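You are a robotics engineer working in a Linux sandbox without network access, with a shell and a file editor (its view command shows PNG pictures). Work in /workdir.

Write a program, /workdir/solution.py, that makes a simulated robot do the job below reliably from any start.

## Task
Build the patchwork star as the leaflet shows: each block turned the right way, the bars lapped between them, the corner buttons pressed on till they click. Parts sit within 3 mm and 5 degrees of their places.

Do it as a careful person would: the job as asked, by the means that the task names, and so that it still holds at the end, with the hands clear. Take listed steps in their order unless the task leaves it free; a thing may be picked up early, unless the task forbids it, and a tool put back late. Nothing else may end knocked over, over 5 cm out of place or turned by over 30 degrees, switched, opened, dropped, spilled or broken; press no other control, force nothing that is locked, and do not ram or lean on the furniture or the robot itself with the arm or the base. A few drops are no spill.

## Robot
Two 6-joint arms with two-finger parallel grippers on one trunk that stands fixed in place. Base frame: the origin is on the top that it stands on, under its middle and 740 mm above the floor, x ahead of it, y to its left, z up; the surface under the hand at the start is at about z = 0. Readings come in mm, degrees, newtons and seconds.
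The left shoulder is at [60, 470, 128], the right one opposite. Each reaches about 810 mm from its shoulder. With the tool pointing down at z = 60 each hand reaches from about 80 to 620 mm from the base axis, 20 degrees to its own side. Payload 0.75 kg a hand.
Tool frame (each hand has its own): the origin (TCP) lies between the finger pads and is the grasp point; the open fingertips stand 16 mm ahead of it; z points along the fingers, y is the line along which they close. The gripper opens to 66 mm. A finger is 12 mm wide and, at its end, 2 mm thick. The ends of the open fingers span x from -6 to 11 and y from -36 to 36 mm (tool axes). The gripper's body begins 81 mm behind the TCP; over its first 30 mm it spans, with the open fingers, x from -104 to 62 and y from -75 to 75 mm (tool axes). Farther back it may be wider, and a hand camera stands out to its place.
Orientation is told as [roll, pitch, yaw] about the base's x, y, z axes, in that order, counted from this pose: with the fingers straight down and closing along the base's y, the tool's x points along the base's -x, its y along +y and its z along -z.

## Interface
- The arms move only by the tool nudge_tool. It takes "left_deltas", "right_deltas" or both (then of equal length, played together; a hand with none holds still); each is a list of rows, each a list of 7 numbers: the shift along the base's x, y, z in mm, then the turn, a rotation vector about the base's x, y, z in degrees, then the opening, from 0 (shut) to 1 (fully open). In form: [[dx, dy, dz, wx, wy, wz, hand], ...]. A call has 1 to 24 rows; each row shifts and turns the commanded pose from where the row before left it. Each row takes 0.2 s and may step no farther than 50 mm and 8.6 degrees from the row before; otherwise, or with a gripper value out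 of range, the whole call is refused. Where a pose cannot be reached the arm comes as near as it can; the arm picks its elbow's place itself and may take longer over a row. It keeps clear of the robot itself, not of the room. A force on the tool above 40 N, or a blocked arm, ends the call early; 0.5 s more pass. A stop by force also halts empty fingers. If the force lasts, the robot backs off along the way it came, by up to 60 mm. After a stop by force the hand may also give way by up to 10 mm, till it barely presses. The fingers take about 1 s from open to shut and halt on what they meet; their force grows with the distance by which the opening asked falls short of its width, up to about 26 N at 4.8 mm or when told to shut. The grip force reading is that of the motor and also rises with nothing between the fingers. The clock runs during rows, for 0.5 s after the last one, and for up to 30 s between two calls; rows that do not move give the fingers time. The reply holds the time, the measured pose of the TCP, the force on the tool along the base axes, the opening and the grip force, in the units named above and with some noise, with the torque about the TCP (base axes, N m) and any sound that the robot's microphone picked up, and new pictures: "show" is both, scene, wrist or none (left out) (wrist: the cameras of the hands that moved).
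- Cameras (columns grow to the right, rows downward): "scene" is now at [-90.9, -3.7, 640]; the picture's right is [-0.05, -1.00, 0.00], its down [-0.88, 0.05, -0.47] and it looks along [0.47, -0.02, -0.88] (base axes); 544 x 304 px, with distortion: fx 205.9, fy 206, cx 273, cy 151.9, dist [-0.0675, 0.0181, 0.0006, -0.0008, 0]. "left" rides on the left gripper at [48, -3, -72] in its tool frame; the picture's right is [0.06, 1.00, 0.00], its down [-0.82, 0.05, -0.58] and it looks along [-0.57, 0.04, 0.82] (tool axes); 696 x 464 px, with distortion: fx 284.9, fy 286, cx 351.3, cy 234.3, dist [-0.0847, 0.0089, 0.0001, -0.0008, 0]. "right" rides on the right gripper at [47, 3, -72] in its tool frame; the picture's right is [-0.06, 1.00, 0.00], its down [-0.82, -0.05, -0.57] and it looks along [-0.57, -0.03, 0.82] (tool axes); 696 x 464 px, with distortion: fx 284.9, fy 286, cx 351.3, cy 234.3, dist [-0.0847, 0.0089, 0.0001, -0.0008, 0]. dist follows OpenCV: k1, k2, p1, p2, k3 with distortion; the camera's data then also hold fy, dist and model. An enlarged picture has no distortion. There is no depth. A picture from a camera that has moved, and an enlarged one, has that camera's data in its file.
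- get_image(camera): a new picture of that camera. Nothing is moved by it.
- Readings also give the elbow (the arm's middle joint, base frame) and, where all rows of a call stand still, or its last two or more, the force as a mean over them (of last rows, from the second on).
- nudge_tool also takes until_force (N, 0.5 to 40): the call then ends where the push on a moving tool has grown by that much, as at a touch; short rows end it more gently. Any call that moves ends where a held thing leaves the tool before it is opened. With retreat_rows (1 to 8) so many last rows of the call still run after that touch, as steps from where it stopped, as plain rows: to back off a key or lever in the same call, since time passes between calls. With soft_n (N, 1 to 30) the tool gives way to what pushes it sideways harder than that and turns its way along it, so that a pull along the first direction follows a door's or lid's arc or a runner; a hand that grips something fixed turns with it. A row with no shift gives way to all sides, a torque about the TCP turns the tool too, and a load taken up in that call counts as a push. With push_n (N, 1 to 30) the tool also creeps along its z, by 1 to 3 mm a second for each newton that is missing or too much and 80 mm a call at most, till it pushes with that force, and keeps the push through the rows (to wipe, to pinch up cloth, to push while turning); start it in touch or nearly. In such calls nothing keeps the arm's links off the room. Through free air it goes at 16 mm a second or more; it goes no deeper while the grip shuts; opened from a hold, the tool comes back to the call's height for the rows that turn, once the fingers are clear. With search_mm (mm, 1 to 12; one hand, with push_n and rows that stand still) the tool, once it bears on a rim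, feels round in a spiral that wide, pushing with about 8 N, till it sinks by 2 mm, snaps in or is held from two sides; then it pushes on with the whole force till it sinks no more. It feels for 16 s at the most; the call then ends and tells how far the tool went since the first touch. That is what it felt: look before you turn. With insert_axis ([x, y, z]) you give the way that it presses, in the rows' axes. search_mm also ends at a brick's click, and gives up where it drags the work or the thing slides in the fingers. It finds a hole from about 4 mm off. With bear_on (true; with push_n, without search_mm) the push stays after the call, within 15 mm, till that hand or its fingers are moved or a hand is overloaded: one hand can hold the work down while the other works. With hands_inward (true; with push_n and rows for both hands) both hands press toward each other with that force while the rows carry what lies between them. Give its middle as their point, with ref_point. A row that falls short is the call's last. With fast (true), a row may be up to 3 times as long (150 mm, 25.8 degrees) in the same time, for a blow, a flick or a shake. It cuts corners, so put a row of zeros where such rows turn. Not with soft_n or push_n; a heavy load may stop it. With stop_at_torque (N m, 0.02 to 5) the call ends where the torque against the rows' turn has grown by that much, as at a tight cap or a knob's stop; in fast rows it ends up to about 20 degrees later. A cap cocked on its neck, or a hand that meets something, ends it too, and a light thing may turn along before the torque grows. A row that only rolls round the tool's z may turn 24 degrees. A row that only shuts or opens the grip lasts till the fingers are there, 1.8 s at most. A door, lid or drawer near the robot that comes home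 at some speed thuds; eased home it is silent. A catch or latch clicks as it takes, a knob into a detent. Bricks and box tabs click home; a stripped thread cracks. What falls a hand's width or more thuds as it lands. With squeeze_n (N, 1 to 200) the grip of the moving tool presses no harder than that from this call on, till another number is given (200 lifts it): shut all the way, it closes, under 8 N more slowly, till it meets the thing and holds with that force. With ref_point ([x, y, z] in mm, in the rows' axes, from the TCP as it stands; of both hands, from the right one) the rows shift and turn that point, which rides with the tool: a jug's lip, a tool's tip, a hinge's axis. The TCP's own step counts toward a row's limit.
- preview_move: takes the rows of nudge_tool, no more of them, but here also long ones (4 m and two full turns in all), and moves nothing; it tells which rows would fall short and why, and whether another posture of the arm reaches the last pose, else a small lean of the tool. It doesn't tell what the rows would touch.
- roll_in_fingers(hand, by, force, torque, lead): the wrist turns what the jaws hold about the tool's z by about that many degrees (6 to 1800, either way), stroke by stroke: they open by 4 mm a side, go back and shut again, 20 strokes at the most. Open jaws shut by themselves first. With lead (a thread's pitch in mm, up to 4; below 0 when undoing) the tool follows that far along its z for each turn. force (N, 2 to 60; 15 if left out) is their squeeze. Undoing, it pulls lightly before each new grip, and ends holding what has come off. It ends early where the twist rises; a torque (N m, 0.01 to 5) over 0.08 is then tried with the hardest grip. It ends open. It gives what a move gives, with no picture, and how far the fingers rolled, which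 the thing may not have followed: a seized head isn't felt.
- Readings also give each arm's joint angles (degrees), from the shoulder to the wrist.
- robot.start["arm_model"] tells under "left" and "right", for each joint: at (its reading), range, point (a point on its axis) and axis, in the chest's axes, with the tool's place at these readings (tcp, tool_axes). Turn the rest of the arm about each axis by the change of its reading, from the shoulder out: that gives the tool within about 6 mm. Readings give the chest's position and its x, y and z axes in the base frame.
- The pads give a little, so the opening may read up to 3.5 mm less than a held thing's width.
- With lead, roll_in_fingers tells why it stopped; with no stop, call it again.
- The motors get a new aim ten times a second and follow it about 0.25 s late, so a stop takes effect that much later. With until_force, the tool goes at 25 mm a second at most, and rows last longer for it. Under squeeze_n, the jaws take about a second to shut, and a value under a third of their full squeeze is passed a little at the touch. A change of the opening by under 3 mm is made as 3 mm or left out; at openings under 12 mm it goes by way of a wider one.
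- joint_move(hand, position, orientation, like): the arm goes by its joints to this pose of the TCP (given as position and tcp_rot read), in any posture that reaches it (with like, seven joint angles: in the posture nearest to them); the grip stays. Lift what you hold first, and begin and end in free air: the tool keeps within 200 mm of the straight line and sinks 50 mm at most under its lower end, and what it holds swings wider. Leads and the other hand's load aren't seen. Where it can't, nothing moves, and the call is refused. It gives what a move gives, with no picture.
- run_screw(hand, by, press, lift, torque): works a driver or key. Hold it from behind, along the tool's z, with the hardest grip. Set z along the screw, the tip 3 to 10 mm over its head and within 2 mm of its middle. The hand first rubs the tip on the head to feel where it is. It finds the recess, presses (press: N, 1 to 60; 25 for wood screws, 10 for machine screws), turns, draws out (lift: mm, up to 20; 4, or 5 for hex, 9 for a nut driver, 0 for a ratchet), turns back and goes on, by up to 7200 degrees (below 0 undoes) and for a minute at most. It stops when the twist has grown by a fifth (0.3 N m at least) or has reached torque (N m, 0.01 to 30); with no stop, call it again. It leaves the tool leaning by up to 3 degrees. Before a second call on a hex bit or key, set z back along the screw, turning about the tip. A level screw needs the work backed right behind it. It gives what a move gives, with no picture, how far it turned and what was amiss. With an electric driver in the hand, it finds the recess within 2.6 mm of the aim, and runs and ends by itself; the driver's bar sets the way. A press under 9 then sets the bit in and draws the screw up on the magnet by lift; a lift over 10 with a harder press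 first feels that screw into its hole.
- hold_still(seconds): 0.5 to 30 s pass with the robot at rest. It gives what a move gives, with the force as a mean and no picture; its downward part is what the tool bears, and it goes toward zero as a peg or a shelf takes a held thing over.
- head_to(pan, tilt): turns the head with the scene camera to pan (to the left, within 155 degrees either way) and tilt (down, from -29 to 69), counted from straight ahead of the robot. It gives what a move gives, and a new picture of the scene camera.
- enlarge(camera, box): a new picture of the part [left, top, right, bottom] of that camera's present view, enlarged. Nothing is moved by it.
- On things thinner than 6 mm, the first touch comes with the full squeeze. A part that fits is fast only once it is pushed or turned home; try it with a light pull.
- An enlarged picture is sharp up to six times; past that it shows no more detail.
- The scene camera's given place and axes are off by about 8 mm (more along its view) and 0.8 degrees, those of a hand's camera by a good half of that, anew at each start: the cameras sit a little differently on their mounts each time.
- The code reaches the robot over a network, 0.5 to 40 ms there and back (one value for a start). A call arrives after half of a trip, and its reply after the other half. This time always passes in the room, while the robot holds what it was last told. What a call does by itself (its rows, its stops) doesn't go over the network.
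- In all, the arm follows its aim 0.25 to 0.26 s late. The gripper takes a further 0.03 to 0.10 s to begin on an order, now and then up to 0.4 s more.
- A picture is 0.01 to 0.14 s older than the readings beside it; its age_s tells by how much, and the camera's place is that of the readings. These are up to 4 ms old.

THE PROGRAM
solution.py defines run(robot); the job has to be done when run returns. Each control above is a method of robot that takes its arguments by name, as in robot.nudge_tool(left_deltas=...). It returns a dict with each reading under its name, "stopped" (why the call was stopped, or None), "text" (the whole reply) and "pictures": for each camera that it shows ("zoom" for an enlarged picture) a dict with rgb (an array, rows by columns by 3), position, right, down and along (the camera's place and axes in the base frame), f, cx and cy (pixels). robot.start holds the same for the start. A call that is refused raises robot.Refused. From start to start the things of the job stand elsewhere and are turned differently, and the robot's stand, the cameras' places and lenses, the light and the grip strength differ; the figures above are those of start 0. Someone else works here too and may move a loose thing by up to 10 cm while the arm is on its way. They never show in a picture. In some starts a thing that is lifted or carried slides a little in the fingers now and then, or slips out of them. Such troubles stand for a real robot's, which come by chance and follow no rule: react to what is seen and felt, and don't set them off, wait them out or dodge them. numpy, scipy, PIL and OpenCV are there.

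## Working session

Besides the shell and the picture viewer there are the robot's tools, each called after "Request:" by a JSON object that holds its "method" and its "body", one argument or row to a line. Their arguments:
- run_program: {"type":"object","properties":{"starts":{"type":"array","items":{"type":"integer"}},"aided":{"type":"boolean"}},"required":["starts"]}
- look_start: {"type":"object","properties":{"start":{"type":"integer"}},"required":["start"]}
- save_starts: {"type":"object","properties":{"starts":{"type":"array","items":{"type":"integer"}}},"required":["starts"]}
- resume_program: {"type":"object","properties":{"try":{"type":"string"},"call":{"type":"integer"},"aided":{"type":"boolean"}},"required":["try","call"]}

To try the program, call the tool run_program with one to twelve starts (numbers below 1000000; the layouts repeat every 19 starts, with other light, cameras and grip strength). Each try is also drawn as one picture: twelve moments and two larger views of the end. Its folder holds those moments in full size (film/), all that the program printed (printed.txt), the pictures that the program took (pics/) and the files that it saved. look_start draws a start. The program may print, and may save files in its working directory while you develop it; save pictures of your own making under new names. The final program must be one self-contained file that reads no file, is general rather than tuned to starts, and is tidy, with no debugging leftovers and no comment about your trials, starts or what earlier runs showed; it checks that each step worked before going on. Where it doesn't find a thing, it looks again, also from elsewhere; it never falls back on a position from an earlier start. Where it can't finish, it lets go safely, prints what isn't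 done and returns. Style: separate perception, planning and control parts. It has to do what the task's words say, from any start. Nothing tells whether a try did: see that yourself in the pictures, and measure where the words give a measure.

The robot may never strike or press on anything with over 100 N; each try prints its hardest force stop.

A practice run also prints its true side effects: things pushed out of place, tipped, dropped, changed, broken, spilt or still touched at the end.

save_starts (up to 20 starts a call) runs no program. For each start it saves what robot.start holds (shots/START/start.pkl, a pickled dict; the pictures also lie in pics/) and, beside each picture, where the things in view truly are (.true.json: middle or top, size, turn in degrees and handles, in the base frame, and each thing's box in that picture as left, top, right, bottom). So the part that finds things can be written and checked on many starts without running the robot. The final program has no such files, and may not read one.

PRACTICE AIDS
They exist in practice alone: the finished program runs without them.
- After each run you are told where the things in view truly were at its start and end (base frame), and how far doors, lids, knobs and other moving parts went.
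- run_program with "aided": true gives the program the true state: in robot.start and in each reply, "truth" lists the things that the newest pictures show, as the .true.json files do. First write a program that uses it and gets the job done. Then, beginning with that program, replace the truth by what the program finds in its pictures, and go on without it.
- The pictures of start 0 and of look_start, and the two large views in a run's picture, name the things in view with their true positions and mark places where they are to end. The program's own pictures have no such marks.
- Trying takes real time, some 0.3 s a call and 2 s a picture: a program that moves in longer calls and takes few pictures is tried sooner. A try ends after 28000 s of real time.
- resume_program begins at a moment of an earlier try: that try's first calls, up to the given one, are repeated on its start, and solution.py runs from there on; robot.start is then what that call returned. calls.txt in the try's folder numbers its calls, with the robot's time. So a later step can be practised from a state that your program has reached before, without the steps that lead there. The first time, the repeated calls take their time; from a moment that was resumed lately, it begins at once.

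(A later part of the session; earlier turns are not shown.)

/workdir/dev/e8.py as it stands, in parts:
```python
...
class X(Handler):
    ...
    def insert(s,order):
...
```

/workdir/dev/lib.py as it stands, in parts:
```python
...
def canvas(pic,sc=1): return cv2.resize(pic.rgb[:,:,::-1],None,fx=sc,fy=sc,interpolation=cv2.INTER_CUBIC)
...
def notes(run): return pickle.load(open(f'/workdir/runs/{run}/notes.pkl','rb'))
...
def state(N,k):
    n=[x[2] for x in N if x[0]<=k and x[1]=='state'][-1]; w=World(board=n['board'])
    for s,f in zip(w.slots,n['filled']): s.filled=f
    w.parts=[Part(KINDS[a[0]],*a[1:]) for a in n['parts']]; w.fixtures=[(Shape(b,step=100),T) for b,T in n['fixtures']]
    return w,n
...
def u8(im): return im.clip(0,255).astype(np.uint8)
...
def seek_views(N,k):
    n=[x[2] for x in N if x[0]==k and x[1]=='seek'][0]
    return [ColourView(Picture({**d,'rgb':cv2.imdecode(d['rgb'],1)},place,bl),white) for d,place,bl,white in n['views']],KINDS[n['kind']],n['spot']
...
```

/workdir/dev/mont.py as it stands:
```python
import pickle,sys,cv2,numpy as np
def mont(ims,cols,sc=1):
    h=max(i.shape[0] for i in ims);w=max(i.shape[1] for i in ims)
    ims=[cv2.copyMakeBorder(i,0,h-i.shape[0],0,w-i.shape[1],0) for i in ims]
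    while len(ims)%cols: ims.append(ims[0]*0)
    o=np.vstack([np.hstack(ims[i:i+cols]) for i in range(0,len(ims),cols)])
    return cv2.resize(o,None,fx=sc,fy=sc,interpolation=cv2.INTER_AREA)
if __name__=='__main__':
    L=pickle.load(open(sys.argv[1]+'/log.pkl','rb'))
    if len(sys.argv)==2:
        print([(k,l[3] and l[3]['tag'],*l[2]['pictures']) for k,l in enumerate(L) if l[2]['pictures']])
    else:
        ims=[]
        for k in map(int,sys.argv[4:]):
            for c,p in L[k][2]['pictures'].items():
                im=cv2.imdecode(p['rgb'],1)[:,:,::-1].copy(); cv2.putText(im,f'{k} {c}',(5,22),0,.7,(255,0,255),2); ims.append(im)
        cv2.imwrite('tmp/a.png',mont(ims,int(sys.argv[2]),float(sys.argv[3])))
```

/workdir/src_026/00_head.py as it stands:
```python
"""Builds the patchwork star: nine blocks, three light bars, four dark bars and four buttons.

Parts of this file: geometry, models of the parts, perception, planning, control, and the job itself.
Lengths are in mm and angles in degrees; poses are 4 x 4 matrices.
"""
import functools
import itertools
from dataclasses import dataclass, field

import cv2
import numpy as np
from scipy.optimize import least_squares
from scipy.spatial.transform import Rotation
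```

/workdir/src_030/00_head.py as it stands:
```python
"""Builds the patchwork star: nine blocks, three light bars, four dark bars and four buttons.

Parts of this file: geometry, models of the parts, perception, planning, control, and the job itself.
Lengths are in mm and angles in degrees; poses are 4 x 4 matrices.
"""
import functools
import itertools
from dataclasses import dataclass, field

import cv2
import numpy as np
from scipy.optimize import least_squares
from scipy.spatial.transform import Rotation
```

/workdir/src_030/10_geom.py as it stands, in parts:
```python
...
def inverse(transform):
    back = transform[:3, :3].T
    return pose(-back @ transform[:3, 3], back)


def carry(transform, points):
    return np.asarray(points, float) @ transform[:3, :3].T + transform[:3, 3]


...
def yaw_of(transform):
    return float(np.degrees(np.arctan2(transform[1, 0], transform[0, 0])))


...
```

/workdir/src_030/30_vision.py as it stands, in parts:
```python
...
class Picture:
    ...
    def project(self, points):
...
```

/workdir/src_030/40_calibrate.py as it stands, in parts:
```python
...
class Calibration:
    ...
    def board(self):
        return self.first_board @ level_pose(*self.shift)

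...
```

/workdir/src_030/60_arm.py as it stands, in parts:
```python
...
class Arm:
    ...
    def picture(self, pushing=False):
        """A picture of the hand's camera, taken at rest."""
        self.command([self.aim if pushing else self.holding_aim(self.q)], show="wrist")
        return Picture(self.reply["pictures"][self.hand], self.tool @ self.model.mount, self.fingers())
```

```bash
cd /workdir; cat > tmp/side.py <<'E'
import sys; sys.path.insert(0,'/workdir/dev')
from lib import *
ims=[]
for run,k in (('031_start254',1001),('031_start261',921),('031_start264',729)):
    N=notes(run); views,kind,spot=seek_views(N,k); f=[x[2] for x in N if x[1]=='found' and x[0]>=k][0]['place']
    for v in views[:2]:
        im=canvas(v.picture,2); c=v.picture.project(carry(f,[kind.middle]))[0]*2
        im=np.pad(im,((200,200),(200,200),(0,0))); c=(c+200).astype(int)
        ims.append(u8(im[c[1]-160:c[1]+160,c[0]-160:c[0]+160]))
cv2.imwrite('/workdir/tmp/a.png',np.vstack([np.hstack(ims[0::2]),np.hstack(ims[1::2])]))
E
python3 tmp/side.py
```

```text
Traceback (most recent call last):
  File "/workdir/tmp/side.py", line 5, in <module>
    N=notes(run); views,kind,spot=seek_views(N,k); f=[x[2] for x in N if x[1]=='found' and x[0]>=k][0]['place']
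                                  ~~~~~~~~~~^^^^^
  File "/workdir/dev/lib.py", line 81, in seek_views
    n=[x[2] for x in N if x[0]==k and x[1]=='seek'][0]
      ~~~~~~~~~~~~~~~~~~~~~~~~~~~~~~~~~~~~~~~~~~~~~^^^
IndexError: list index out of range
```

```bash
cd /workdir; cat > tmp/side.py <<'E'
import sys; sys.path.insert(0,'/workdir/dev')
from lib import *
ims=[]
for run,k in (('031_start254',1006),('031_start261',925),('031_start264',734)):
    N=notes(run); views,kind,spot=seek_views(N,k); f=[x[2] for x in N if x[1]=='found' and x[0]>=k][0]['place']
    for v in views[:2]:
        im=canvas(v.picture,2); c=v.picture.project(carry(f,[kind.middle]))[0]*2
        im=np.pad(im,((200,200),(200,200),(0,0))); c=(c+200).astype(int)
        ims.append(u8(im[c[1]-160:c[1]+160,c[0]-160:c[0]+160]))
    w,n=state(N,k); print(run, carry(inverse(w.board),carry(f,[kind.middle])), (inverse(w.board)@f)[:3,2], [s.filled for s in w.slots][-4:], w.board[:3,3], yaw_of(w.board))
cv2.imwrite('/workdir/tmp/a.png',np.vstack([np.hstack(ims[0::2]),np.hstack(ims[1::2])]))
E
python3 tmp/side.py; sed -n 1,14p src/20_models.py; sed -n 20,165p src/20_models.py;  sed -n 195,310p src/20_models.py
```

```text
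031_start254 [[  4.86 -13.07  42.46]] [0.98 0.16 0.08] [False, True, True, True] [404.57  33.34   0.  ] -89.43329720892591
031_start261 [[-86.13  83.79  42.25]] [ 0.01 -1.    0.09] [True, False, True, True] [387.09  13.14   0.  ] -171.41359667491872
031_start264 [[-82.58 -18.51  41.7 ]] [0.07 0.99 0.09] [False, False, True, False] [401.54  46.     0.  ] -90.76907469674971

# ======================================================================================
# Models of the parts and of the finished star
# ======================================================================================

PITCH = 71.0
PLATE = 12.0
STUD_HALF, STUD = 10.0, 8.0
BLOCK_HALF, BLOCK_HEIGHT = 27.0, 18.0
BAR_HALF_LENGTH, BAR_HALF_WIDTH, BAR_HEIGHT, LAP = 114.5, 8.0, 28.0, 14.0
BUTTON_RADIUS, BUTTON_HEIGHT, BUTTON_HOLES, CHAMFER = 12.0, 14.0, 4.2, 1.5
PIN_RADIUS, HOLE_RADIUS = 2.9, 3.6
SHORT_PIN_TOP, TALL_PIN_TOP = PLATE + 11.5, PLATE + 36.5
RIM = 1.5 * PITCH


class Shape:
    """A union of boxes and upright cylinders, with sample points along its edges and markings.

    A box is (low corner, high corner), a cylinder (x, y, radius, bottom, top), a ring (x, y, radius, z)
    and a line (one end, other end). Outer edges are rounded with the given radius.
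    """

    def __init__(self, boxes=(), cylinders=(), rings=(), lines=(), rounding=0.0, step=3.0):
        self.boxes = np.array(boxes, float).reshape(-1, 2, 3)
        self.cylinders = np.array(cylinders, float).reshape(-1, 5)
        self.rounding, self.colours = rounding, 0
        self.hulls = np.array([lattice(*box.T) for box in self.boxes] + [
            lattice((x - r, x + r), (y - r, y + r), (bottom, top)) for x, y, r, bottom, top in self.cylinders])
        self.low, self.high = self.hulls.min((0, 1)), self.hulls.max((0, 1))
        edges = [edge for box in self.boxes for edge in self._box_edges(box, step)]
        for x, y, radius, bottom, top in self.cylinders:
            edges += self._circle(x, y, radius, top, UP, step) + self._circle(x, y, radius, bottom, -UP, step)
        for x, y, radius, z in rings:
            edges += self._circle(x, y, radius, z, 0 * UP, step)
        for first, last in np.array(lines, float).reshape(-1, 2, 3):
            length = np.linalg.norm(last - first)
            edges += [(point, (last - first) / length, 0 * UP, 0 * UP)
                      for point in np.linspace(first, last, int(length / step))]
        self.points, self.tangents, self.faces_a, self.faces_b = np.array(edges).transpose(1, 0, 2)

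    def _box_edges(self, box, step):
        for axis in range(3):
            along, a, b = np.roll(np.eye(3), -axis, axis=0)
            count = max(1, int(np.ptp(box[:, axis]) / step))
            places = box[0, axis] + (np.arange(count) + 0.5) / count * np.ptp(box[:, axis])
            for i, j in itertools.product((0, 1), repeat=2):
                points = places[:, None] * along + a * box[i] + b * box[j]
                filled = sum(self._in_boxes(points + 0.05 * (u * a + v * b)).astype(int)
                             for u in (-1, 1) for v in (-1, 1))
                for point in points[filled == 1]:
                    yield point, along, (2 * i - 1) * a, (2 * j - 1) * b

    @staticmethod
    def _circle(x, y, radius, z, face, step):
        angles = np.linspace(0, 2 * np.pi, max(12, int(2 * np.pi * radius / step)), endpoint=False)
        spokes = np.c_[np.cos(angles), np.sin(angles), 0 * angles]
        return [(radius * spoke + (x, y, z), np.cross(UP, spoke), abs(face[2]) * spoke, face) for spoke in spokes]

    def _in_boxes(self, points):
        return ((points[:, None] > self.boxes[:, 0]) & (points[:, None] < self.boxes[:, 1])).all(2).any(1)

    def outline(self, eye):
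        """Points of the edges that face the eye, where they appear from there, and their tangents."""
        sight = (eye - self.points) / np.linalg.norm(eye - self.points, axis=1, keepdims=True)
        a, b = ((sight * faces).sum(1, keepdims=True) for faces in (self.faces_a, self.faces_b))
        on_rim = np.minimum(a, b) < GRAZING
        bulge = np.where(on_rim, abs(b) * self.faces_a + abs(a) * self.faces_b, self.faces_a + self.faces_b)
        bulge /= np.linalg.norm(bulge, axis=1, keepdims=True) + 1e-9
        clear = (np.maximum(a, b)[:, 0] > GRAZING) | ~self.faces_a.any(1)
        points = [(self.points + self.rounding * (bulge - self.faces_a - self.faces_b))[clear]]
        sharp, tangents = [self.points[clear]], [self.tangents[clear]]
        for x, y, radius, bottom, top in self.cylinders:
            toward = eye[:2] - (x, y)
            opening = np.arccos(min(1.0, radius / (np.linalg.norm(toward) + 1e-9)))
            heights = np.linspace(bottom, top, 8)[1:-1, None] * UP
            for angle in np.arctan2(toward[1], toward[0]) + np.array([-opening, opening]):
                flank = heights + (x + radius * np.cos(angle), y + radius * np.sin(angle), 0)
                points, sharp, tangents = points + [flank], sharp + [flank], tangents + [np.tile(UP, (6, 1))]
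        facing = ~self.hides(eye, np.vstack(sharp))
        return np.vstack(points)[facing], np.vstack(tangents)[facing]

    def hides(self, eye, points, shrink=0.1):
        """Tells for each point whether the shape stands between it and the eye."""
        rays = points - eye
        rays = np.where(abs(rays) < 1e-9, 1e-9, rays)
        hidden = np.zeros(len(points), bool)
        for low, high in self.boxes:
            a, b = (low + shrink - eye) / rays, (high - shrink - eye) / rays
            enter, leave = np.minimum(a, b).max(1), np.maximum(a, b).min(1)
            hidden |= (enter < leave) & (enter < 1) & (leave > 0)
        for x, y, radius, bottom, top in self.cylinders:
            origin = eye[:2] - (x, y)
            square, linear = (rays[:, :2] ** 2).sum(1), rays[:, :2] @ origin
            root = np.sqrt(np.maximum(linear ** 2 - square * (origin @ origin - (radius - shrink) ** 2), 0))
            a, b = (bottom + shrink - eye[2]) / rays[:, 2], (top - shrink - eye[2]) / rays[:, 2]
            enter = np.maximum((-linear - root) / square, np.minimum(a, b))
            leave = np.minimum((-linear + root) / square, np.maximum(a, b))
            hidden |= (enter < leave) & (enter < 1) & (leave > 0)
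        return hidden

    def distance(self, points):
        """Distance of each point from the shape; below zero inside."""
        excess = [np.maximum(low - points, points - high) for low, high in self.boxes]
        excess += [np.c_[np.linalg.norm(points[:, :2] - (x, y), axis=1) - radius,
                         np.maximum(bottom - points[:, 2], points[:, 2] - top)]
                   for x, y, radius, bottom, top in self.cylinders]
        return np.min([np.linalg.norm(np.maximum(e, 0), axis=1) + np.minimum(e.max(1), 0) for e in excess], axis=0)


def clearance(points, bodies, enough=12.0):
    """The least distance from the points to the bodies, up to what is enough."""
    least = enough
    for shape, where in bodies:
        local = (points - where[:3, 3]) @ where[:3, :3]
        near = ((local > shape.low - least) & (local < shape.high + least)).all(1)
        if near.any():
            least = min(least, shape.distance(local[near]).min())
        if least < 0:
            break
    return least


def slab(x, y, half_x, half_y, bottom, top):
    return (x - half_x, y - half_y, bottom), (x + half_x, y + half_y, top)


def bar_boxes(y, bottom, notches_up):
    beam, teeth = (bottom, bottom + LAP) if notches_up else (bottom + LAP, bottom)
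    return ([slab(0, y, BAR_HALF_LENGTH, BAR_HALF_WIDTH, beam, beam + LAP)]
            + [slab(i * PITCH, y, BLOCK_HALF, BAR_HALF_WIDTH, teeth, teeth + LAP) for i in (-1, 0, 1)])


def board_shape():
    """The board's fixed bar runs along its x axis, on its +y side."""
    studs = [slab(i * PITCH, j * PITCH, STUD_HALF, STUD_HALF, PLATE, PLATE + STUD)
             for i in (-1, 0, 1) for j in (-1, 0, 1)]
    pins = [(i * RIM, j * PITCH / 2, PIN_RADIUS, PLATE - 1, SHORT_PIN_TOP) for i in (-1, 1) for j in (-1, 1)]
    pins += [(i * RIM, j * RIM, PIN_RADIUS, PLATE - 1 + LAP * (j > 0), TALL_PIN_TOP) for i in (-1, 1) for j in (-1, 1)]
    return Shape([slab(0, 0, 122, 122, 3, PLATE)] + studs + bar_boxes(RIM, PLATE, True), pins, rounding=0.7)


def block_shape(split):
    """The coloured half of a split block points to its corner at +x, +y."""
    end, socket = BLOCK_HALF - 3, STUD_HALF * np.array([(1, 1, 0), (-1, 1, 0), (-1, -1, 0), (1, -1, 0)])
    seam = [((-end, end, BLOCK_HEIGHT), (end, -end, BLOCK_HEIGHT))] * split
    return Shape([slab(0, 0, BLOCK_HALF, BLOCK_HALF, 0, BLOCK_HEIGHT)], rounding=2.2, step=2.0,
                 lines=seam + list(zip(socket, np.roll(socket, 1, axis=0))))


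def bar_shape(notches_up):
    holes = [(i * RIM, 0, HOLE_RADIUS, LAP if notches_up else BAR_HEIGHT) for i in (-1, 1)]
    return Shape(bar_boxes(0, 0, notches_up), rings=holes, rounding=0.8)


def button_shape():
    return Shape(cylinders=[(0, 0, BUTTON_RADIUS, 0.5, BUTTON_HEIGHT - CHAMFER)],
                 rings=[(0, 0, BUTTON_RADIUS - CHAMFER, BUTTON_HEIGHT), (0, 0, PIN_RADIUS, 0.5)], step=1.5)


        self.pieces, self.middle = [(shape, np.eye(4))], height / 2 * UP
        self.colours = shape.colours = colour_bits(*colours)
        xs, ys = (np.linspace(3 - half, half - 3, int(np.clip(half / 2.7, 2, 14 if family == "bar" else 8)))
                  for half in half_size)
        probes = lattice(xs, ys, (4, LAP - 1, LAP + 1, height - 1) if family == "bar" else (4, height - 2))
        in_socket = (abs(probes) < (STUD_HALF + 1, STUD_HALF + 1, STUD)).all(1) & (family == "block")
        self.probes = probes[(shape.distance(probes) < 0) & ~in_socket]
        self.paint = np.full(len(self.probes), self.colours)
        if symmetry == 360:
            top, across = self.probes[:, 2] > height / 2, self.probes[:, :2].sum(1)
            self.paint[top & (across > 3)] = colour_bits(colours[0])
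            self.paint[top & (across < -3)] = colour_bits(*PALE)
        if family == "bar":
            self.paint[self.probes[:, 2] < height - 2] |= colour_bits("dark")
        if family == "board":
            self.paint[(abs(self.probes[:, :2]) < RIM).all(1)] = ~colour_bits("grey", "black")
        xs, ys = (np.linspace(-half - 10, half + 10, int(np.clip(half / 5, 4, 12))) for half in half_size)
        around = lattice(xs, ys, [0])
        self.halo = around[(abs(around[:, :2]) > self.half_size + 9).any(1)]


BLOCK_SIZE, BAR_SIZE = (BLOCK_HALF, BLOCK_HALF), (BAR_HALF_LENGTH, BAR_HALF_WIDTH)
TEAL = Kind("teal block", "block", block_shape(True), BLOCK_SIZE, BLOCK_HEIGHT, 360, ("teal", *PALE))
RED = Kind("red block", "block", block_shape(True), BLOCK_SIZE, BLOCK_HEIGHT, 360, ("red", *PALE))
YELLOW = Kind("yellow block", "block", block_shape(False), BLOCK_SIZE, BLOCK_HEIGHT, 90, ("yellow",))
LIGHT = Kind("light bar", "bar", bar_shape(True), BAR_SIZE, BAR_HEIGHT, 180, ("light",))
DARK = Kind("dark bar", "bar", bar_shape(False), BAR_SIZE, BAR_HEIGHT, 180, ("dark",))
BUTTON = Kind("button", "button", button_shape(), (BUTTON_RADIUS, BUTTON_RADIUS), BUTTON_HEIGHT, 1, PALE)
BOARD = Kind("board", "board", board_shape(), (122, 122), PLATE, 90, ("board", "light", "dark"))
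TABLE = Shape([((-200, -900, -100), (800, 900, 0))], step=1000), np.eye(4)
ROBOT_FEET = Shape(cylinders=[(0, 0, 45, 0, 400), (60, 470, 105, 0, 150), (60, -470, 105, 0, 150)], step=100), np.eye(4)


@dataclass(eq=False)
class Slot:
    """A place of the finished star: the leaflet's step that fills it, and its pose on the board.

    catches are the heights over its seat at which the part meets the stud, pins, blocks or bars that guide it.
    """

    step: int
    kind: Kind
    local: np.ndarray
    catches: tuple
    filled: bool = False


def star_slots():
    """The star of the leaflet: teal corners pointing outward, and a red pinwheel round a yellow middle."""
    tall, short = TALL_PIN_TOP - PLATE, SHORT_PIN_TOP - PLATE
    slots = [Slot(2, YELLOW, level_pose(0, 0, PLATE), (STUD,)),
             Slot(3, LIGHT, level_pose(0, -RIM, PLATE), (tall, BLOCK_HEIGHT))]
    for quarter in (level_pose(0, 0, 0, yaw) for yaw in (0, 90, 180, 270)):
        slots += [Slot(2, TEAL, quarter @ level_pose(PITCH, PITCH, PLATE), (STUD,)),
                  Slot(2, RED, quarter @ level_pose(0, PITCH, PLATE, -90), (STUD,)),
                  Slot(5, BUTTON, quarter @ level_pose(RIM, RIM, PLATE + BAR_HEIGHT), (tall - BAR_HEIGHT,))]
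    for side in (-1, 1):
        slots += [Slot(3, LIGHT, level_pose(0, side * PITCH / 2, PLATE), (BLOCK_HEIGHT, short)),
                  Slot(4, DARK, level_pose(side * PITCH / 2, 0, PLATE, 90), (BAR_HEIGHT, BLOCK_HEIGHT, LAP)),
                  Slot(4, DARK, level_pose(side * RIM, 0, PLATE, 90), (BAR_HEIGHT, tall - LAP, LAP))]
    return sorted(slots, key=lambda slot: slot.step)


@dataclass(eq=False)
class Part:
    """A loose part. A stray does not stand upright on the table; a doubted one may not lie where it seems to."""

    kind: Kind
    place: np.ndarray
    stray: bool = False
    doubted: bool = False

    @property
    def middle(self):
        return carry(self.place, self.kind.middle)


@dataclass
class World:
    """What is known of the table: the board, its slots, the loose parts and what stands in the way."""

    board: np.ndarray = None
    slots: list = field(default_factory=star_slots)
    parts: list = field(default_factory=list)
    fixtures: list = field(default_factory=list)

    def assembly(self):
        """The board and the parts that sit on it, each as (shape, pose on the board)."""
        return [(BOARD.shape, np.eye(4))] + [(slot.kind.shape, slot.local) for slot in self.slots if slot.filled]

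    def bodies(self, without=None):
        """Everything on the table as (shape, pose)."""
        built = [] if self.board is None else [(shape, self.board @ local) for shape, local in self.assembly()]
        return built + self.fixtures + [(part.kind.shape, part.place) for part in self.parts if part is not without]

    def open_slots(self):
        return [slot for slot in self.slots if not slot.filled]

    def strays(self):
        """The parts that have fallen, the topmost first."""
        return sorted((part for part in self.parts if part.stray), key=lambda part: -part.middle[2])

    def missing(self):
        """The kinds of the parts that are neither in their slots nor known to lie about."""
        kinds = [slot.kind for slot in self.open_slots()]
        for part in self.parts:
            kinds.remove(part.kind)
        return kinds

    def next_slots(self):
        """The open slots of the leaflet's first unfinished step."""
        return [slot for slot in self.open_slots() if slot.step == self.open_slots()[0].step]

    def next_parts(self):
        """The loose parts that those slots take."""
        return [part for part in self.parts if any(part.kind is slot.kind for slot in self.next_slots())]
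```

View /workdir/tmp/a.png

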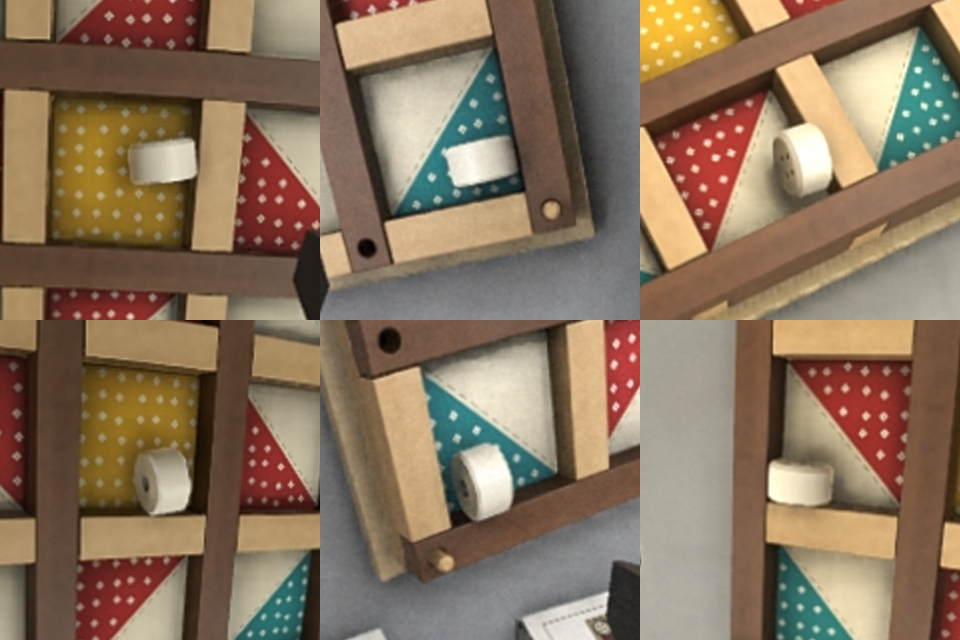

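```bash
cd /workdir; cat src/80_handle.py src/37_track.py
```

```text
# ======================================================================================
# Control: taking, setting down and fitting in
# ======================================================================================


class Handler:
    """Takes the part of a planned move, from where it lies or from the other hand, and sets it down."""

    def __init__(self, workshop, move):
        self.workshop, self.world, self.move = workshop, workshop.world, move
        self.arm, self.other = workshop.arms[move.hand], workshop.arms[other_hand(move.hand)]
        self.kind = move.part.kind

    @property
    def place(self):
        return self.arm.tool @ self.arm.cargo.place

    def see_part(self, guess, reaches, tolerance):
        """Measures where the part to be taken lies for this hand."""
        view, place, stray = self.workshop.view(self.arm), guess, self.move.part.stray
        others = self.world.bodies(without=self.move.part) + [(HAND, self.other.tool)]
        spread = (5, 5, 4, 1, 1, 1) if stray else (8, 8, 5, 0.3, 0.3, 5)
        for reach in reaches:
            fit = fit_part(view.picture, self.kind, place, others, reach, spread)
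            place = fit.place
        keep('hover', hand=self.arm.hand, kind=self.kind.name, cam=view.picture.place, tool=self.arm.tool, place=place, board=self.world.board, filled=[x.filled for x in self.world.slots])  #DBG
        dbg('hover', round(fit.quality, 2), round(view.likeness(self.kind, place), 2), pose_twist(inverse(guess) @ place))  #DBG
        shift = np.linalg.norm(place[:2, 3] - guess[:2, 3])
        if fit.quality < (0.55 if self.kind is BUTTON else 0.68) or shift > tolerance:
            raise Setback(f"the {self.kind.name} is not where it was")
        if stray:
            return place
        if not turned_right(view, self.kind, place) or not right_way_up([view.picture], self.kind, place):
            raise Setback(f"the {self.kind.name} does not lie as it seemed to")
        return level_pose(*place[:3, 3], yaw_of(guess if self.kind is BUTTON else place))

    def see_held(self, pictures, others=(), fresh=False):
        """Measures how the part sits in the fingers."""
        if not self.arm.holding:
            raise Setback(f"the {self.kind.name} has slipped out")
        fit = track_held(pictures, self.kind, self.place, self.arm.tool, others, fresh)
        dbg('  held', round(fit.quality, 2), pose_twist(inverse(self.place) @ fit.place))  #DBG
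        if fit.quality > 0.5:
            self.arm.cargo.place = inverse(self.arm.tool) @ fit.place
        return fit.quality > 0.5

    def grasp(self, place):
        """Comes down on the part, with two looks on the way, and closes the fingers on it."""
        arm, grip = self.arm, self.move.grip
        width = grip_width(self.kind, grip)
        arm.opening = min(1.0, (width + self.move.room) / FULL_GAP)
        self.workshop.swing(arm, backed_off(place @ grip, CARRY_HEIGHT))
        place = self.see_part(place, (12, 6) if self.move.part.stray else (24, 8), 16)
        outline = carry(inverse(pad_frame(place @ grip)) @ place, self.kind.shape.points)
        arm.settle(backed_off(place @ grip, outline[abs(outline[:, 0]) < 30, 2].max() + 17), 2.5)
        place = self.see_part(place, (8,), 6)
        arm.move(backed_off(place @ grip, 1), 0.3)
        arm.settle(place @ grip, 1.5, 2)
        dbg('at part', pose_twist(inverse(place @ grip) @ arm.tool), arm.force)  #DBG
        held = inverse(arm.tool) @ place
        arm.open_to(0)
        dbg('gripped', arm.gap, arm.force)  #DBG
        if abs(arm.gap - width + 1) > 3:
            arm.open_to(width + self.move.room)
            raise Setback(f"the fingers did not close on the {self.kind.name}")
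        arm.cargo = Part(self.kind, held)

    def take(self):
        self.workshop.make_room(self.arm)
        self.move.part.doubted = True
        self.grasp(self.move.part.place)
        self.world.parts.remove(self.move.part)
        self.arm.rise_to(CARRY_HEIGHT)
        self.see_held([self.arm.picture()], fresh=True)

    def take_over(self):
        """Has the other hand hold out the bar, and takes it from there."""
        giver = self.other
        self.workshop.go(giver, self.move.part.place @ inverse(giver.cargo.place))
        giver.relax()
        self.grasp(giver.tool @ giver.cargo.place)
        giver.release()
        self.workshop.make_room(self.arm)
        self.see_held([self.arm.picture()], fresh=True)

    def set_down(self, insist=False):
        """Stands the part at the goal; unless told to insist, keeps hold of it where something else lies there."""
        def over_goal(height):
            return shifted(self.move.goal, height * UP) @ inverse(self.arm.cargo.place)

        self.workshop.go(self.arm, over_goal(CARRY_HEIGHT))
        self.see_held([self.arm.picture()])
        self.arm.move(over_goal(8))
        self.arm.move(over_goal(-2), 0.15, touching=True)
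        height = self.place[2, 3] - self.move.goal[2, 3]
        dbg('down', pose_twist(inverse(self.move.goal) @ self.place), self.arm.force)  #DBG
        if height > 5 and not insist:
            raise Setback(f"something lies where the {self.kind.name} was to be put down")
        self.world.parts.append(settled(Part(self.kind, shifted(self.place, -height * UP))))
        self.arm.release()


class Fitter(Handler):
    """Brings the part of a planned move into its slot, and makes sure that it sits there."""

    TRIMS = ((0, 0), (0, 0), (1.5, 0), (-1.5, 0), (0, 1), (0, -1), (3, 0), (-3, 0))
    LIGHT_PUSH, FIRM_PUSH, HARD_PUSH = 8.0, 18.0, 30.0

    def __init__(self, workshop, move):
        super().__init__(workshop, move)
        self.slot, self.clicks = move.slot, self.arm.clicks
        self.board, self.seat_on_board = self.world.board, inverse(self.world.board) @ move.goal

    @property
    def seat(self):
        return self.board @ self.seat_on_board

    @property
    def error(self):
        return misplacement(self.kind, self.place, self.seat)

    @property
    def ends(self):
        return end_heights(self.kind, self.place, self.seat)

    @property
    def clicked(self):
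        return self.arm.clicks > self.clicks

    def over_seat(self, height, aside=(0, 0)):
        grip = inverse(self.arm.cargo.place) if self.arm.cargo else self.move.grip
        return self.seat @ level_pose(*aside, height) @ grip

    def built(self):
        return [(shape, self.board @ local) for shape, local in self.world.assembly()]

    def fill(self):
        self.take()
        self.workshop.go(self.arm, self.over_seat(CARRY_HEIGHT - self.seat[2, 3]))
        self.fit_in()
        self.make_sure(by_sight=True)

    def approve(self):
        """Makes sure of a part that has dropped into its slot."""
        self.workshop.go(self.arm, self.over_seat(CARRY_HEIGHT - self.seat[2, 3]))
        self.make_sure(by_sight=False)
        self.world.parts.remove(self.move.part)

    def see_board(self, pushing=False, with_head=True):
        """Measures where the board stands for this hand; returns its picture and, for a dark bar, one of the head."""
        picture, part = self.arm.picture(pushing), [(self.kind.shape, self.place if self.arm.cargo else self.seat)]
        fit = track_board(picture, self.world, part)
        dbg('  board', round(fit.quality, 2), len(fit.points), pose_twist(inverse(self.world.board) @ fit.place))  #DBG
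        if fit.quality < 0.6:
            raise Setback("the board is not where it was")
        self.world.board, self.board = levelled(fit.place), fit.place
        if self.kind is DARK and with_head:
            from_head = self.workshop.close_up(carry(self.seat, lattice((-135, 135), (-45, 45), (0, 70))))
            fit = refine([from_head], self.world.assembly(), self.board, HEAD_SPREAD, part, (20, 6))
            from_head.place = self.board @ inverse(fit.place) @ from_head.place
            keep('head', cam=from_head.place, outline=self.arm.outline())  #DBG
            dbg('  head', round(fit.quality, 2))  #DBG
            if fit.quality > 0.6:
                return [picture, from_head]
        return [picture]

    def look(self, pushing=False, with_head=True):
        """Measures the seat and the held part together."""
        k = len(REC[0].log)  #DBG
        pictures = self.see_board(pushing, with_head)
        if not self.see_held(pictures, self.built()):
            raise Setback(f"the {self.kind.name} sits badly in the fingers")
        keep('look', k=k, hand=self.arm.hand, kind=self.kind.name, cam=pictures[0].place, tool=self.arm.tool, place=self.place, board=self.board, seat=self.seat, filled=[x.filled for x in self.world.slots])  #DBG
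        dbg('look', self.error, self.arm.force)  #DBG

    def fit_in(self):
        """Lines the part up over its seat and sinks it; where it catches, draws it out and aims a little aside."""
        arm, top = self.arm, self.slot.catches[0]
        by_fixed_bar = self.kind.family == "block" and self.slot.local[1, 3] > PITCH / 2
        aside = self.seat_on_board[:2, :2].T @ (0, -3 * by_fixed_bar)
        self.look(with_head=False)
        arm.settle(self.over_seat(max(top, BAR_HEIGHT * by_fixed_bar) + 15, aside), 2)
        for trim in self.TRIMS:
            arm.move(self.over_seat(top + 9, aside))
            self.look()
            for height in (top + 5.5, top + 2):
                arm.move(self.over_seat(height, trim))
            dbg('ready', self.error, arm.force)  #DBG
            if arm.force[2] > self.LIGHT_PUSH and self.ends[1] > top + 5:
                raise Setback(f"something is in the way of the {self.kind.name}")
            if all(self.sink_past(catch, trim) for catch in self.slot.catches) and self.sink_home():
                dbg('RESULT', self.kind.name, self.slot.local[:2, 3], 'tries', self.TRIMS.index(trim) + 1)  #DBG
                arm.release()
                return
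            self.draw_out(top + 15)
        raise Setback(f"the {self.kind.name} does not go in")

    def sink_past(self, catch, trim):
        """Lowers the part a little below the height of a catch; tells whether it slid past."""
        for depth in (3, 5, 7, 9):
            if self.ends.mean() < catch - 2.2 or self.arm.force[2] > self.LIGHT_PUSH:
                break
            self.arm.move(self.over_seat(catch - depth, trim), 0.07, touching=True)
            dbg('tap', self.error, self.arm.force)  #DBG
        if self.kind.family == "bar":
            self.look(pushing=True)
        low, high = self.ends
        return low + high < 2 * (catch - 1.8) and high - low < 3.5

    def sink_home(self):
        """Lowers the part down its guides till the fingers can go no lower; a button counts only with its click."""
        end = HANDLING[self.kind.family].short_of_seat
        for goal in (end, end - 2):
            if self.error[2] > end + 0.8 and self.arm.force[2] < self.LIGHT_PUSH:
                self.arm.move(self.over_seat(goal, self.error[:2] / 2), 0.1, touching=True)
                dbg('sink', self.error, self.arm.force)  #DBG
        if self.kind is BUTTON:
            self.bear_down(self.FIRM_PUSH)
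        return self.kind is not BUTTON or self.clicked

    def draw_out(self, height):
        """Lifts the part off its guides, gently where they are pins; a bar is kept level, or it would wedge."""
        for _ in range(8 * (self.kind.family != "block")):
            low, high = self.ends
            if low > self.slot.catches[0]:
                break
            if self.arm.force[2] < -self.LIGHT_PUSH:
                self.arm.release()
                raise Setback(f"the {self.kind.name} is stuck")
            self.arm.move(self.over_seat(max(high + 3, low + 7), self.error[:2]), 0.15, touching=True)
            self.look()
        self.arm.move(self.over_seat(height, self.error[:2]), 0.25)

    def bear_down(self, push):
        """Pushes down, giving way to the side, till a click, till the push is reached or a held part slides off."""
        arm = self.arm
        for _ in range(20):
            slid_off = arm.cargo and (self.error[2] < -6 or np.linalg.norm(self.error[:2]) > 5)
            if self.clicked or arm.force[2] > push or slid_off:
                break
            sideways = np.linalg.norm(arm.force[:2])
            arm.nudge((*(0.5 * arm.force[:2] * max(0.0, 1 - 4 / (sideways + 1e-9))), -2, 0, 0, 0))
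            dbg('bear', self.error if arm.cargo else arm.tool[:3, 3], arm.force, 'CLICK' * self.clicked)  #DBG

    def make_sure(self, by_sight):
        """Looks at the part in its slot, and presses it home unless it is plainly there or has clicked."""
        k = len(REC[0].log)  #DBG
        pictures = self.see_board()
        fit = track_seated(pictures, self.kind, self.seat, self.built())
        keep('check', k=k, hand=self.arm.hand, kind=self.kind.name, cam=pictures[0].place, tool=self.arm.tool, place=fit.place, board=self.board, seat=self.seat, filled=[x.filled for x in self.world.slots])  #DBG
        dbg('CHECK', round(fit.quality, 2), pose_twist(inverse(self.seat) @ fit.place))  #DBG
        x, y, height, turn = misplacement(self.kind, fit.place, self.seat)
        if self.kind is BUTTON and self.clicked:
            self.slot.filled = True
        elif fit.quality > 0.5 and np.hypot(x, y) < 2.5 and abs(turn) < 3:
            plain = by_sight and self.kind is not BUTTON and height < 2
            self.slot.filled = plain or self.press_home() or self.press_home()
        if not self.slot.filled:
            raise Setback(f"the {self.kind.name} does not sit in its place")

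    def press_home(self):
        """Presses on the part's top, a bar's toward both ends; tells whether it was felt to sit down."""
        heights = [self.press(side) for side in ((-1, 1) if self.kind.family == "bar" else [0])]
        return self.clicked or max(np.abs(heights)) < (2 if self.kind is BUTTON else 3.2)

    def press(self, side):
        """Presses with the shut fingertips; returns how far over its height in the finished star they met the part."""
        arm = self.arm
        tool = self.workshop.planner.pressing(arm.hand, arm.tool[:3, :3], self.kind, self.seat, side)
        arm.open_to(0)
        arm.settle(shifted(tool, 22 * UP), 2)
        arm.move(shifted(tool, 9 * UP), 0.2, touching=True)
        if arm.force[2] < self.LIGHT_PUSH:
            arm.move(shifted(tool, 2 * UP), 0.1, touching=True)
        self.bear_down(self.HARD_PUSH if self.kind is BUTTON else 1.5 * self.LIGHT_PUSH)
        self.see_board(pushing=True, with_head=False)
        corners = FINGERTIP + lattice((-TIP_REACH, TIP_REACH), [0], [0])
        height = carry(inverse(self.seat) @ arm.tool, corners)[:, 2].min() - self.kind.height
        dbg('press', height, arm.force, 'CLICK' * self.clicked)  #DBG
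        arm.relax()
        arm.rise_to(CARRY_HEIGHT + 10)
        return height

# ======================================================================================
# Perception: following the board and a held part
# ======================================================================================

PAD_POINT = np.array([2.5, 0.0, 9.0])


def pad_frame(tool):
    """A frame between the finger pads: y is their closing line, and z points as nearly up as it can."""
    level = unit(np.cross(tool[:3, 1], UP))
    return pose(carry(tool, PAD_POINT), np.c_[level, tool[:3, 1], np.cross(level, tool[:3, 1])])


def track_board(picture, world, others):
    """The fit of the board near its last known pose."""
    shifts = sorted(itertools.product((0, -6, 6), repeat=2), key=np.linalg.norm)
    guesses, spread = (world.board @ level_pose(*shift) for shift in shifts), (3, 3, 2, 0.3, 0.3, 1)
    return best_fit((refine([picture], world.assembly(), guess, spread, others) for guess in guesses), 0.82)


def track_held(pictures, kind, guess, tool, others=(), fresh=False):
    """The fit of a part in the fingers. Once gripped it can only slide along the pads and tip about their line.

    A dark bar's plain top does not tell the hand's camera alone how far it has moved along itself or tipped.
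    """
    pads, blind = pad_frame(tool), kind is DARK and len(pictures) == 1
    pieces = [(kind.shape, inverse(pads) @ guess)]
    across, spin, reaches = (2, 3, (10, 4)) if fresh else (0.3, 0.3, (6, 3))
    spread = (0.1 if blind else 3, across, 3, 0.2, 3 if kind.family == "bar" and not blind else 0.2, spin)

    def fits(slips):
        for along, down, tip in slips:
            fit = refine(pictures, pieces, pads @ twist_pose((along, 0, -down, 0, tip, 0)), spread, others, reaches)
            doubt = 0.01 * np.linalg.norm(pose_twist(inverse(pads) @ fit.place))
            yield Fit(fit.place @ pieces[0][1], fit.points, fit.quality - doubt)

    slides = [(0, 0, 0), (0, 4, 0), (0, 8, 0)] + [(-3, 0, 0), (3, 0, 0), (0, 0, -3), (0, 0, 3)] * (len(pictures) > 1)
    best = best_fit(fits(slides), 0.93 if len(pictures) == 1 else 1)
    if best.quality < 0.75:
        best = best_fit([best, *fits(itertools.product([0], (0, 5, 10), (-5, 5, -11, 11)))])
    return best


def track_seated(pictures, kind, seat, others):
    """The fit of a part that stands on or over its seat."""
    spread = (0.5, 0.5, 3, 0.3 if kind.family == "bar" else 1, 2, 0.01 if kind is BUTTON else 0.5)
    return best_fit((refine(pictures, kind.pieces, shifted(seat, lift * UP), spread, others, (6, 3))
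                     for lift in (0, 4, 8, 12)), 0.85)


def end_heights(kind, place, seat):
    """How high the lower and the higher end of a part stand over its seat."""
    offset = inverse(seat) @ place
    return offset[2, 3] + np.array([-1, 1]) * abs(offset[2, 0]) * (RIM if kind.family == "bar" else 0)


def misplacement(kind, place, seat):
    """How far a part is from its seat: (x, y, height of its higher end, turn), along the seat's axes."""
    offset = inverse(seat) @ place
    return np.r_[offset[:2, 3], end_heights(kind, place, seat)[1], wrap(yaw_of(offset), kind.symmetry)]


def lies_in(part, slot, board):
    """Whether a loose part has dropped into a slot, the right way round and past all that could catch it."""
    x, y, height, turn = misplacement(part.kind, part.place, board @ slot.local)
    return (part.kind is slot.kind and tilt_of(part.place) < 12 and np.hypot(x, y) < 4 and abs(turn) < 4
            and height < min(slot.catches) - 1)


def shows_colours(view, world, slot):
    """Whether the top of a filled slot, as far as it can be seen, has the colours that its part should show."""
    kind, eye = slot.kind, view.picture.place[:3, 3]
    top = (kind.probes[:, 2] > kind.height - 3) & (kind.shape.distance(kind.probes + 3 * UP) > 0)
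    points = carry(world.board @ slot.local, kind.probes[top] * (0.8, 0.8, 0) + kind.height * UP)
    paint = kind.paint[top]
    open_ = ~np.any([shape.hides(carry(inverse(where), eye), carry(inverse(where), points))
                     for shape, where in world.bodies()], axis=0)
    dbg('colours', kind.name, open_.sum(), np.mean(view.at(points[open_]) & paint[open_] > 0))  #DBG
    share = 0.25 if kind.family == "bar" else 0.5
    return np.sum(view.at(points[open_]) & paint[open_] > 0) >= share * open_.sum()
```

```bash
cd /workdir; cat src/60_arm.py; cat dev/resume.py dev/edit.py; grep -n "def tool_pose" -A8 src/10_geom.py; grep -n "def pad_frame" -A10 src/*.py; grep -n PAD_POINT src/10_geom.py src/00_head.py
```

```text
# ======================================================================================
# Control: one soft arm
# ======================================================================================


class Setback(Exception):
    """A step did not work out; the job takes stock and goes on from there."""


class Arm:
    """Drives one arm to true poses, allowing for its sag and for the friction of its joints.

    The robot takes only steps of its commanded pose, so aim is an estimate of that pose as joint angles.
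    A joint starts to move once its aim leads by more than its PLAY.
    """

    PLAY = np.array([0.2, 0.85, 0.5, 0.2, 0.28, 0.25])
    SAG = np.array([0, 0.16, 0.04, 0.5, 0.5, 0])
    FINEST = np.array([0.03, 0.03, 0.04, 0.08, 0.08, 0.08])
    ROW_SHIFT, ROW_TURN, ROWS = 32.0, 7.0, 24
    CONTACT = 6.0

    def __init__(self, robot, hand):
        self.robot, self.hand = robot, hand
        self.model = ArmModel(robot.start, hand)
        self.kinematics = self.model.kinematics
        self.note(robot.start)
        self.aim = self.holding_aim(self.q)
        self.opening = min(1.0, self.gap / FULL_GAP)
        self.clicks = 0
        self.cargo = None

    def note(self, reply):
        self.reply = reply
        self.q = self.kinematics.read(reply, self.hand)
        self.angles = self.model.true_angles(self.q)
        self.tool = self.kinematics.forward(self.angles)
        self.gap = reply[self.hand + "_finger_gap"]
        self.force = np.array(reply[self.hand + "_force"], float)

    def points(self):
        """Points on the outside of the hand and of what it carries, in the tool's frame."""
        points = hand_points(max(self.gap, self.opening * FULL_GAP))
        if self.cargo:
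            points = np.vstack([points, carry(self.cargo.place, self.cargo.kind.shape.points[::3])])
        return points

    @property
    def holding(self):
        return self.cargo is not None and self.gap > grip_width(self.cargo.kind, inverse(self.cargo.place)) - 4

    @property
    def away(self):
        return np.linalg.norm(self.tool[:3, 3] - rest_pose(self.hand)[:3, 3]) > 40

    def bodies(self):
        """The hand and what it carries, each as (shape, pose)."""
        return [(HAND, self.tool)] + ([(self.cargo.kind.shape, self.tool @ self.cargo.place)] if self.cargo else [])

    def fingers(self):
        return [carry(self.tool, corners) for side in (-1, 1) for corners in finger_corners(self.gap, side)]

    def outline(self):
        """The whole arm as convex pieces, each given by its corners in the room."""
        elbow, wrist, _, _ = self.kinematics.chain(self.angles)
        links = [np.vstack([end + JOINT_HOUSING, elbow + JOINT_HOUSING]) for end in (self.kinematics.shoulder, wrist)]
        return self.fingers() + [carry(self.tool, piece) for piece in PALM_PIECES] + links

    def holding_aim(self, q):
        return q - self.SAG * self.kinematics.load(q)

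    def command(self, aims, **options):
        """Sends one row for each aim."""
        poses = [self.kinematics.forward(aim) for aim in [self.aim] + list(aims)]
        rows = [[*map(float, last[:3, 3] - first[:3, 3]), *map(float, rotation_vector(last[:3, :3] @ first[:3, :3].T)),
                 float(self.opening)] for first, last in zip(poses, poses[1:])]
        for begin in range(0, len(rows), self.ROWS):
            part = rows[begin:begin + self.ROWS]
            self.note(self.robot.nudge_tool(**{self.hand + "_deltas": part}, **options))
            self.aim = np.array(aims[begin + len(part) - 1])
            self.clicks += any(sound in str(self.reply.get("heard")) for sound in ("snap", "click"))
            if self.reply["stopped"]:
                self.aim = self.q.copy()
                raise Setback(f"the {self.hand} arm was stopped: {self.reply['stopped']}")

    def follow(self, way, touching=False):
        """Moves along a list of true joint angles, one row each; in free air, learns where the aim stands."""
        expected, heading, aims = self.q, np.zeros(6), []
        for angles in way:
            goal = self.model.readings(angles)
            heading = np.sign(goal - expected) * (abs(goal - expected) > self.FINEST)
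            expected = np.where(heading != 0, goal, expected)
            aims.append(self.holding_aim(expected) + self.PLAY * heading)
        before = self.q
        self.command(aims)
        if touching or self.force[2] > self.CONTACT:
            return
        lead = self.aim - self.holding_aim(self.q)
        moved = (heading != 0) & (abs(self.q - before) > self.FINEST)
        likely = np.where(moved, 0.35 * lead + 0.65 * self.PLAY * heading, lead)
        self.aim = self.aim - lead + np.clip(likely, -1.2 * self.PLAY, 1.2 * self.PLAY)

    def rows_between(self, first, last, route, pace=1.0):
        """True joint angles, row by row, from first to last, with a gentle end."""
        for count in itertools.count(1):
            fractions = np.arange(1, count + 1) / count
            way = route(first, last, fractions + 0.5 * fractions ** 2 * (1 - fractions))
            if any(angles is None for angles in way):
                raise Setback(f"the {self.hand} arm cannot reach that far")
            poses = [self.kinematics.forward(angles) for angles in [first] + way]
            steps = np.array([pose_twist(inverse(a) @ b) for a, b in zip(poses, poses[1:])]).reshape(-1, 2, 3)
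            if (np.linalg.norm(steps, axis=2) < pace * np.array([self.ROW_SHIFT, self.ROW_TURN])).all():
                return way

    def travel(self, stations, route):
        stations = [self.angles] + list(stations)
        self.follow([angles for first, last in zip(stations, stations[1:])
                     for angles in self.rows_between(first, last, route)])

    def angles_for(self, tool):
        angles = self.kinematics.solve(tool)
        if self.kinematics.margin(angles) < -4:
            raise Setback(f"the {self.hand} arm cannot reach that far")
        return angles

    def move(self, tool, pace=0.5, touching=False):
        self.follow(self.rows_between(self.angles, self.angles_for(tool), self.kinematics.route, pace), touching)

    def rise_to(self, height):
        """Moves up, slowly at first, till hand and cargo are at this height; empty fingers first slide out."""
        out = UP if self.cargo else pad_frame(self.tool)[:3, 2]
        needed = max(height - carry(self.tool, self.points())[:, 2].min(), 0 if self.cargo else 35)
        for way in np.arange(needed, 3, -2):
            clear = shifted(self.tool, min(way, 35) * out)
            stations = [self.kinematics.solve(tool) for tool in (clear, shifted(clear, max(way - 35, 0) * UP))]
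            if min(map(self.kinematics.margin, stations)) > -4:
                self.follow(self.rows_between(self.angles, stations[0], self.kinematics.route, 0.25)
                            + self.rows_between(*stations, self.kinematics.route, 0.5))
                return

    def release(self):
        """Opens the fingers a little and draws them clear."""
        self.relax()
        self.open_to(self.gap + LEAVING_ROOM + 1)
        self.cargo = None
        self.rise_to(CARRY_HEIGHT + 10)

    def abandon(self):
        """Lowers the cargo onto whatever is under it and lets go."""
        for _ in range(40):
            if self.force[2] > self.CONTACT or carry(self.tool, self.points())[:, 2].min() < 0:
                break
            self.move(shifted(self.tool, -7 * UP), touching=True)
        self.release()

    def nudge(self, *twists, **options):
        """Shifts and turns the aim, one row for each twist, along the room's axes and about the tool's middle."""
        aims, tool = [], self.kinematics.forward(self.model.true_angles(self.aim))
        for twist in twists:
            tool = pose(tool[:3, 3] + twist[:3], rotation(twist[3:]) @ tool[:3, :3])
            aims.append(self.model.readings(self.angles_for(tool)))
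        self.command(aims, **options)

    def settle(self, tool, tolerance=1.5, tries=4):
        """Moves to a pose close by, and corrects until the tool is there."""
        for _ in range(tries):
            error = pose_twist(inverse(self.tool) @ tool)
            if np.linalg.norm(error[:3]) < tolerance and np.linalg.norm(error[3:]) < tolerance / 2:
                break
            self.move(tool)

    def open_to(self, gap):
        self.opening = float(np.clip(gap / FULL_GAP, 0, 1))
        self.command([self.aim] * 2)

    def relax(self):
        """Stops pushing."""
        self.command([self.holding_aim(self.q)])

    def picture(self, pushing=False):
        """A picture of the hand's camera, taken at rest."""
        self.command([self.aim if pushing else self.holding_aim(self.q)], show="wrist")
        return Picture(self.reply["pictures"][self.hand], self.tool @ self.model.mount, self.fingers())
"""python3 dev/resume.py RUN_startK:CALL ... : dev build that goes on from the moments after drops, to the end of that family"""
import sys; sys.path.insert(0,'/workdir/dev'); from lib import *
import base64,subprocess,re
out=[]
for arg in sys.argv[1:]:
    run,k=arg.split(':'); k=int(k); L=load(run); N=notes(run)
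    ks,n=[(x[0],x[2]) for x in N if x[0]<k and x[1]=='state'][-1]
    start=dict(L[0][2]); start['pictures']={c:{**p,'rgb':np.zeros((2,2,3),np.uint8)} for c,p in start['pictures'].items()}; start.pop('truth',None)
    taken=None
    for l in open(f'/workdir/runs/{run}/dbg.txt'):
        w=l.split()
        if ks<=int(w[0])<k and w[1] in('MOVE','RESCUE'): taken=np.array(re.search(r'\[([^\]]*)\]',l)[1].split()[:2],float)
    family=[s.kind.family for s,f in zip(star_slots(),n['filled']) if not f][0]
    out.append(dict(start=start,state=n,taken=taken,clock=L[k][2]['clock'],family=family))
open('/workdir/tmp/append.py','w').write(f'import base64\nRESUMES+=pickle.loads(base64.b64decode({base64.b64encode(pickle.dumps(out))!r}))\n')
subprocess.run('/workdir/dev/build.sh; cat /workdir/tmp/append.py >> /workdir/solution.py',shell=True)
def sub(p,*pairs):
    p='/workdir/src/'+p if '/' not in p else p; s=open(p).read()
    for a,b in pairs:
        assert s.count(a)==1,(p,a,s.count(a)); s=s.replace(a,b)
    open(p,'w').write(s)
def between(p,a,b=None):
    s=open('/workdir/src/'+p).read(); i=s.index(a); return s[i:s.index(b,i) if b else None]
30:def tool_pose(position, yaw, lean):
31-    """Fingers down and turned by yaw; a positive lean brings the hand's camera over the fingertips."""
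32-    return pose(position, rotation((0, 0, yaw)) @ rotation((0, lean, 0)) @ FINGERS_DOWN)
33-
34-
35-def inverse(transform):
36-    back = transform[:3, :3].T
37-    return pose(-back @ transform[:3, 3], back)
38-
src/37_track.py:9:def pad_frame(tool):
src/37_track.py-10-    """A frame between the finger pads: y is their closing line, and z points as nearly up as it can."""
src/37_track.py-11-    level = unit(np.cross(tool[:3, 1], UP))
src/37_track.py-12-    return pose(carry(tool, PAD_POINT), np.c_[level, tool[:3, 1], np.cross(level, tool[:3, 1])])
src/37_track.py-13-
src/37_track.py-14-
src/37_track.py-15-def track_board(picture, world, others):
src/37_track.py-16-    """The fit of the board near its last known pose."""
src/37_track.py-17-    shifts = sorted(itertools.product((0, -6, 6), repeat=2), key=np.linalg.norm)
src/37_track.py-18-    guesses, spread = (world.board @ level_pose(*shift) for shift in shifts), (3, 3, 2, 0.3, 0.3, 1)
src/37_track.py-19-    return best_fit((refine([picture], world.assembly(), guess, spread, others) for guess in guesses), 0.82)
```

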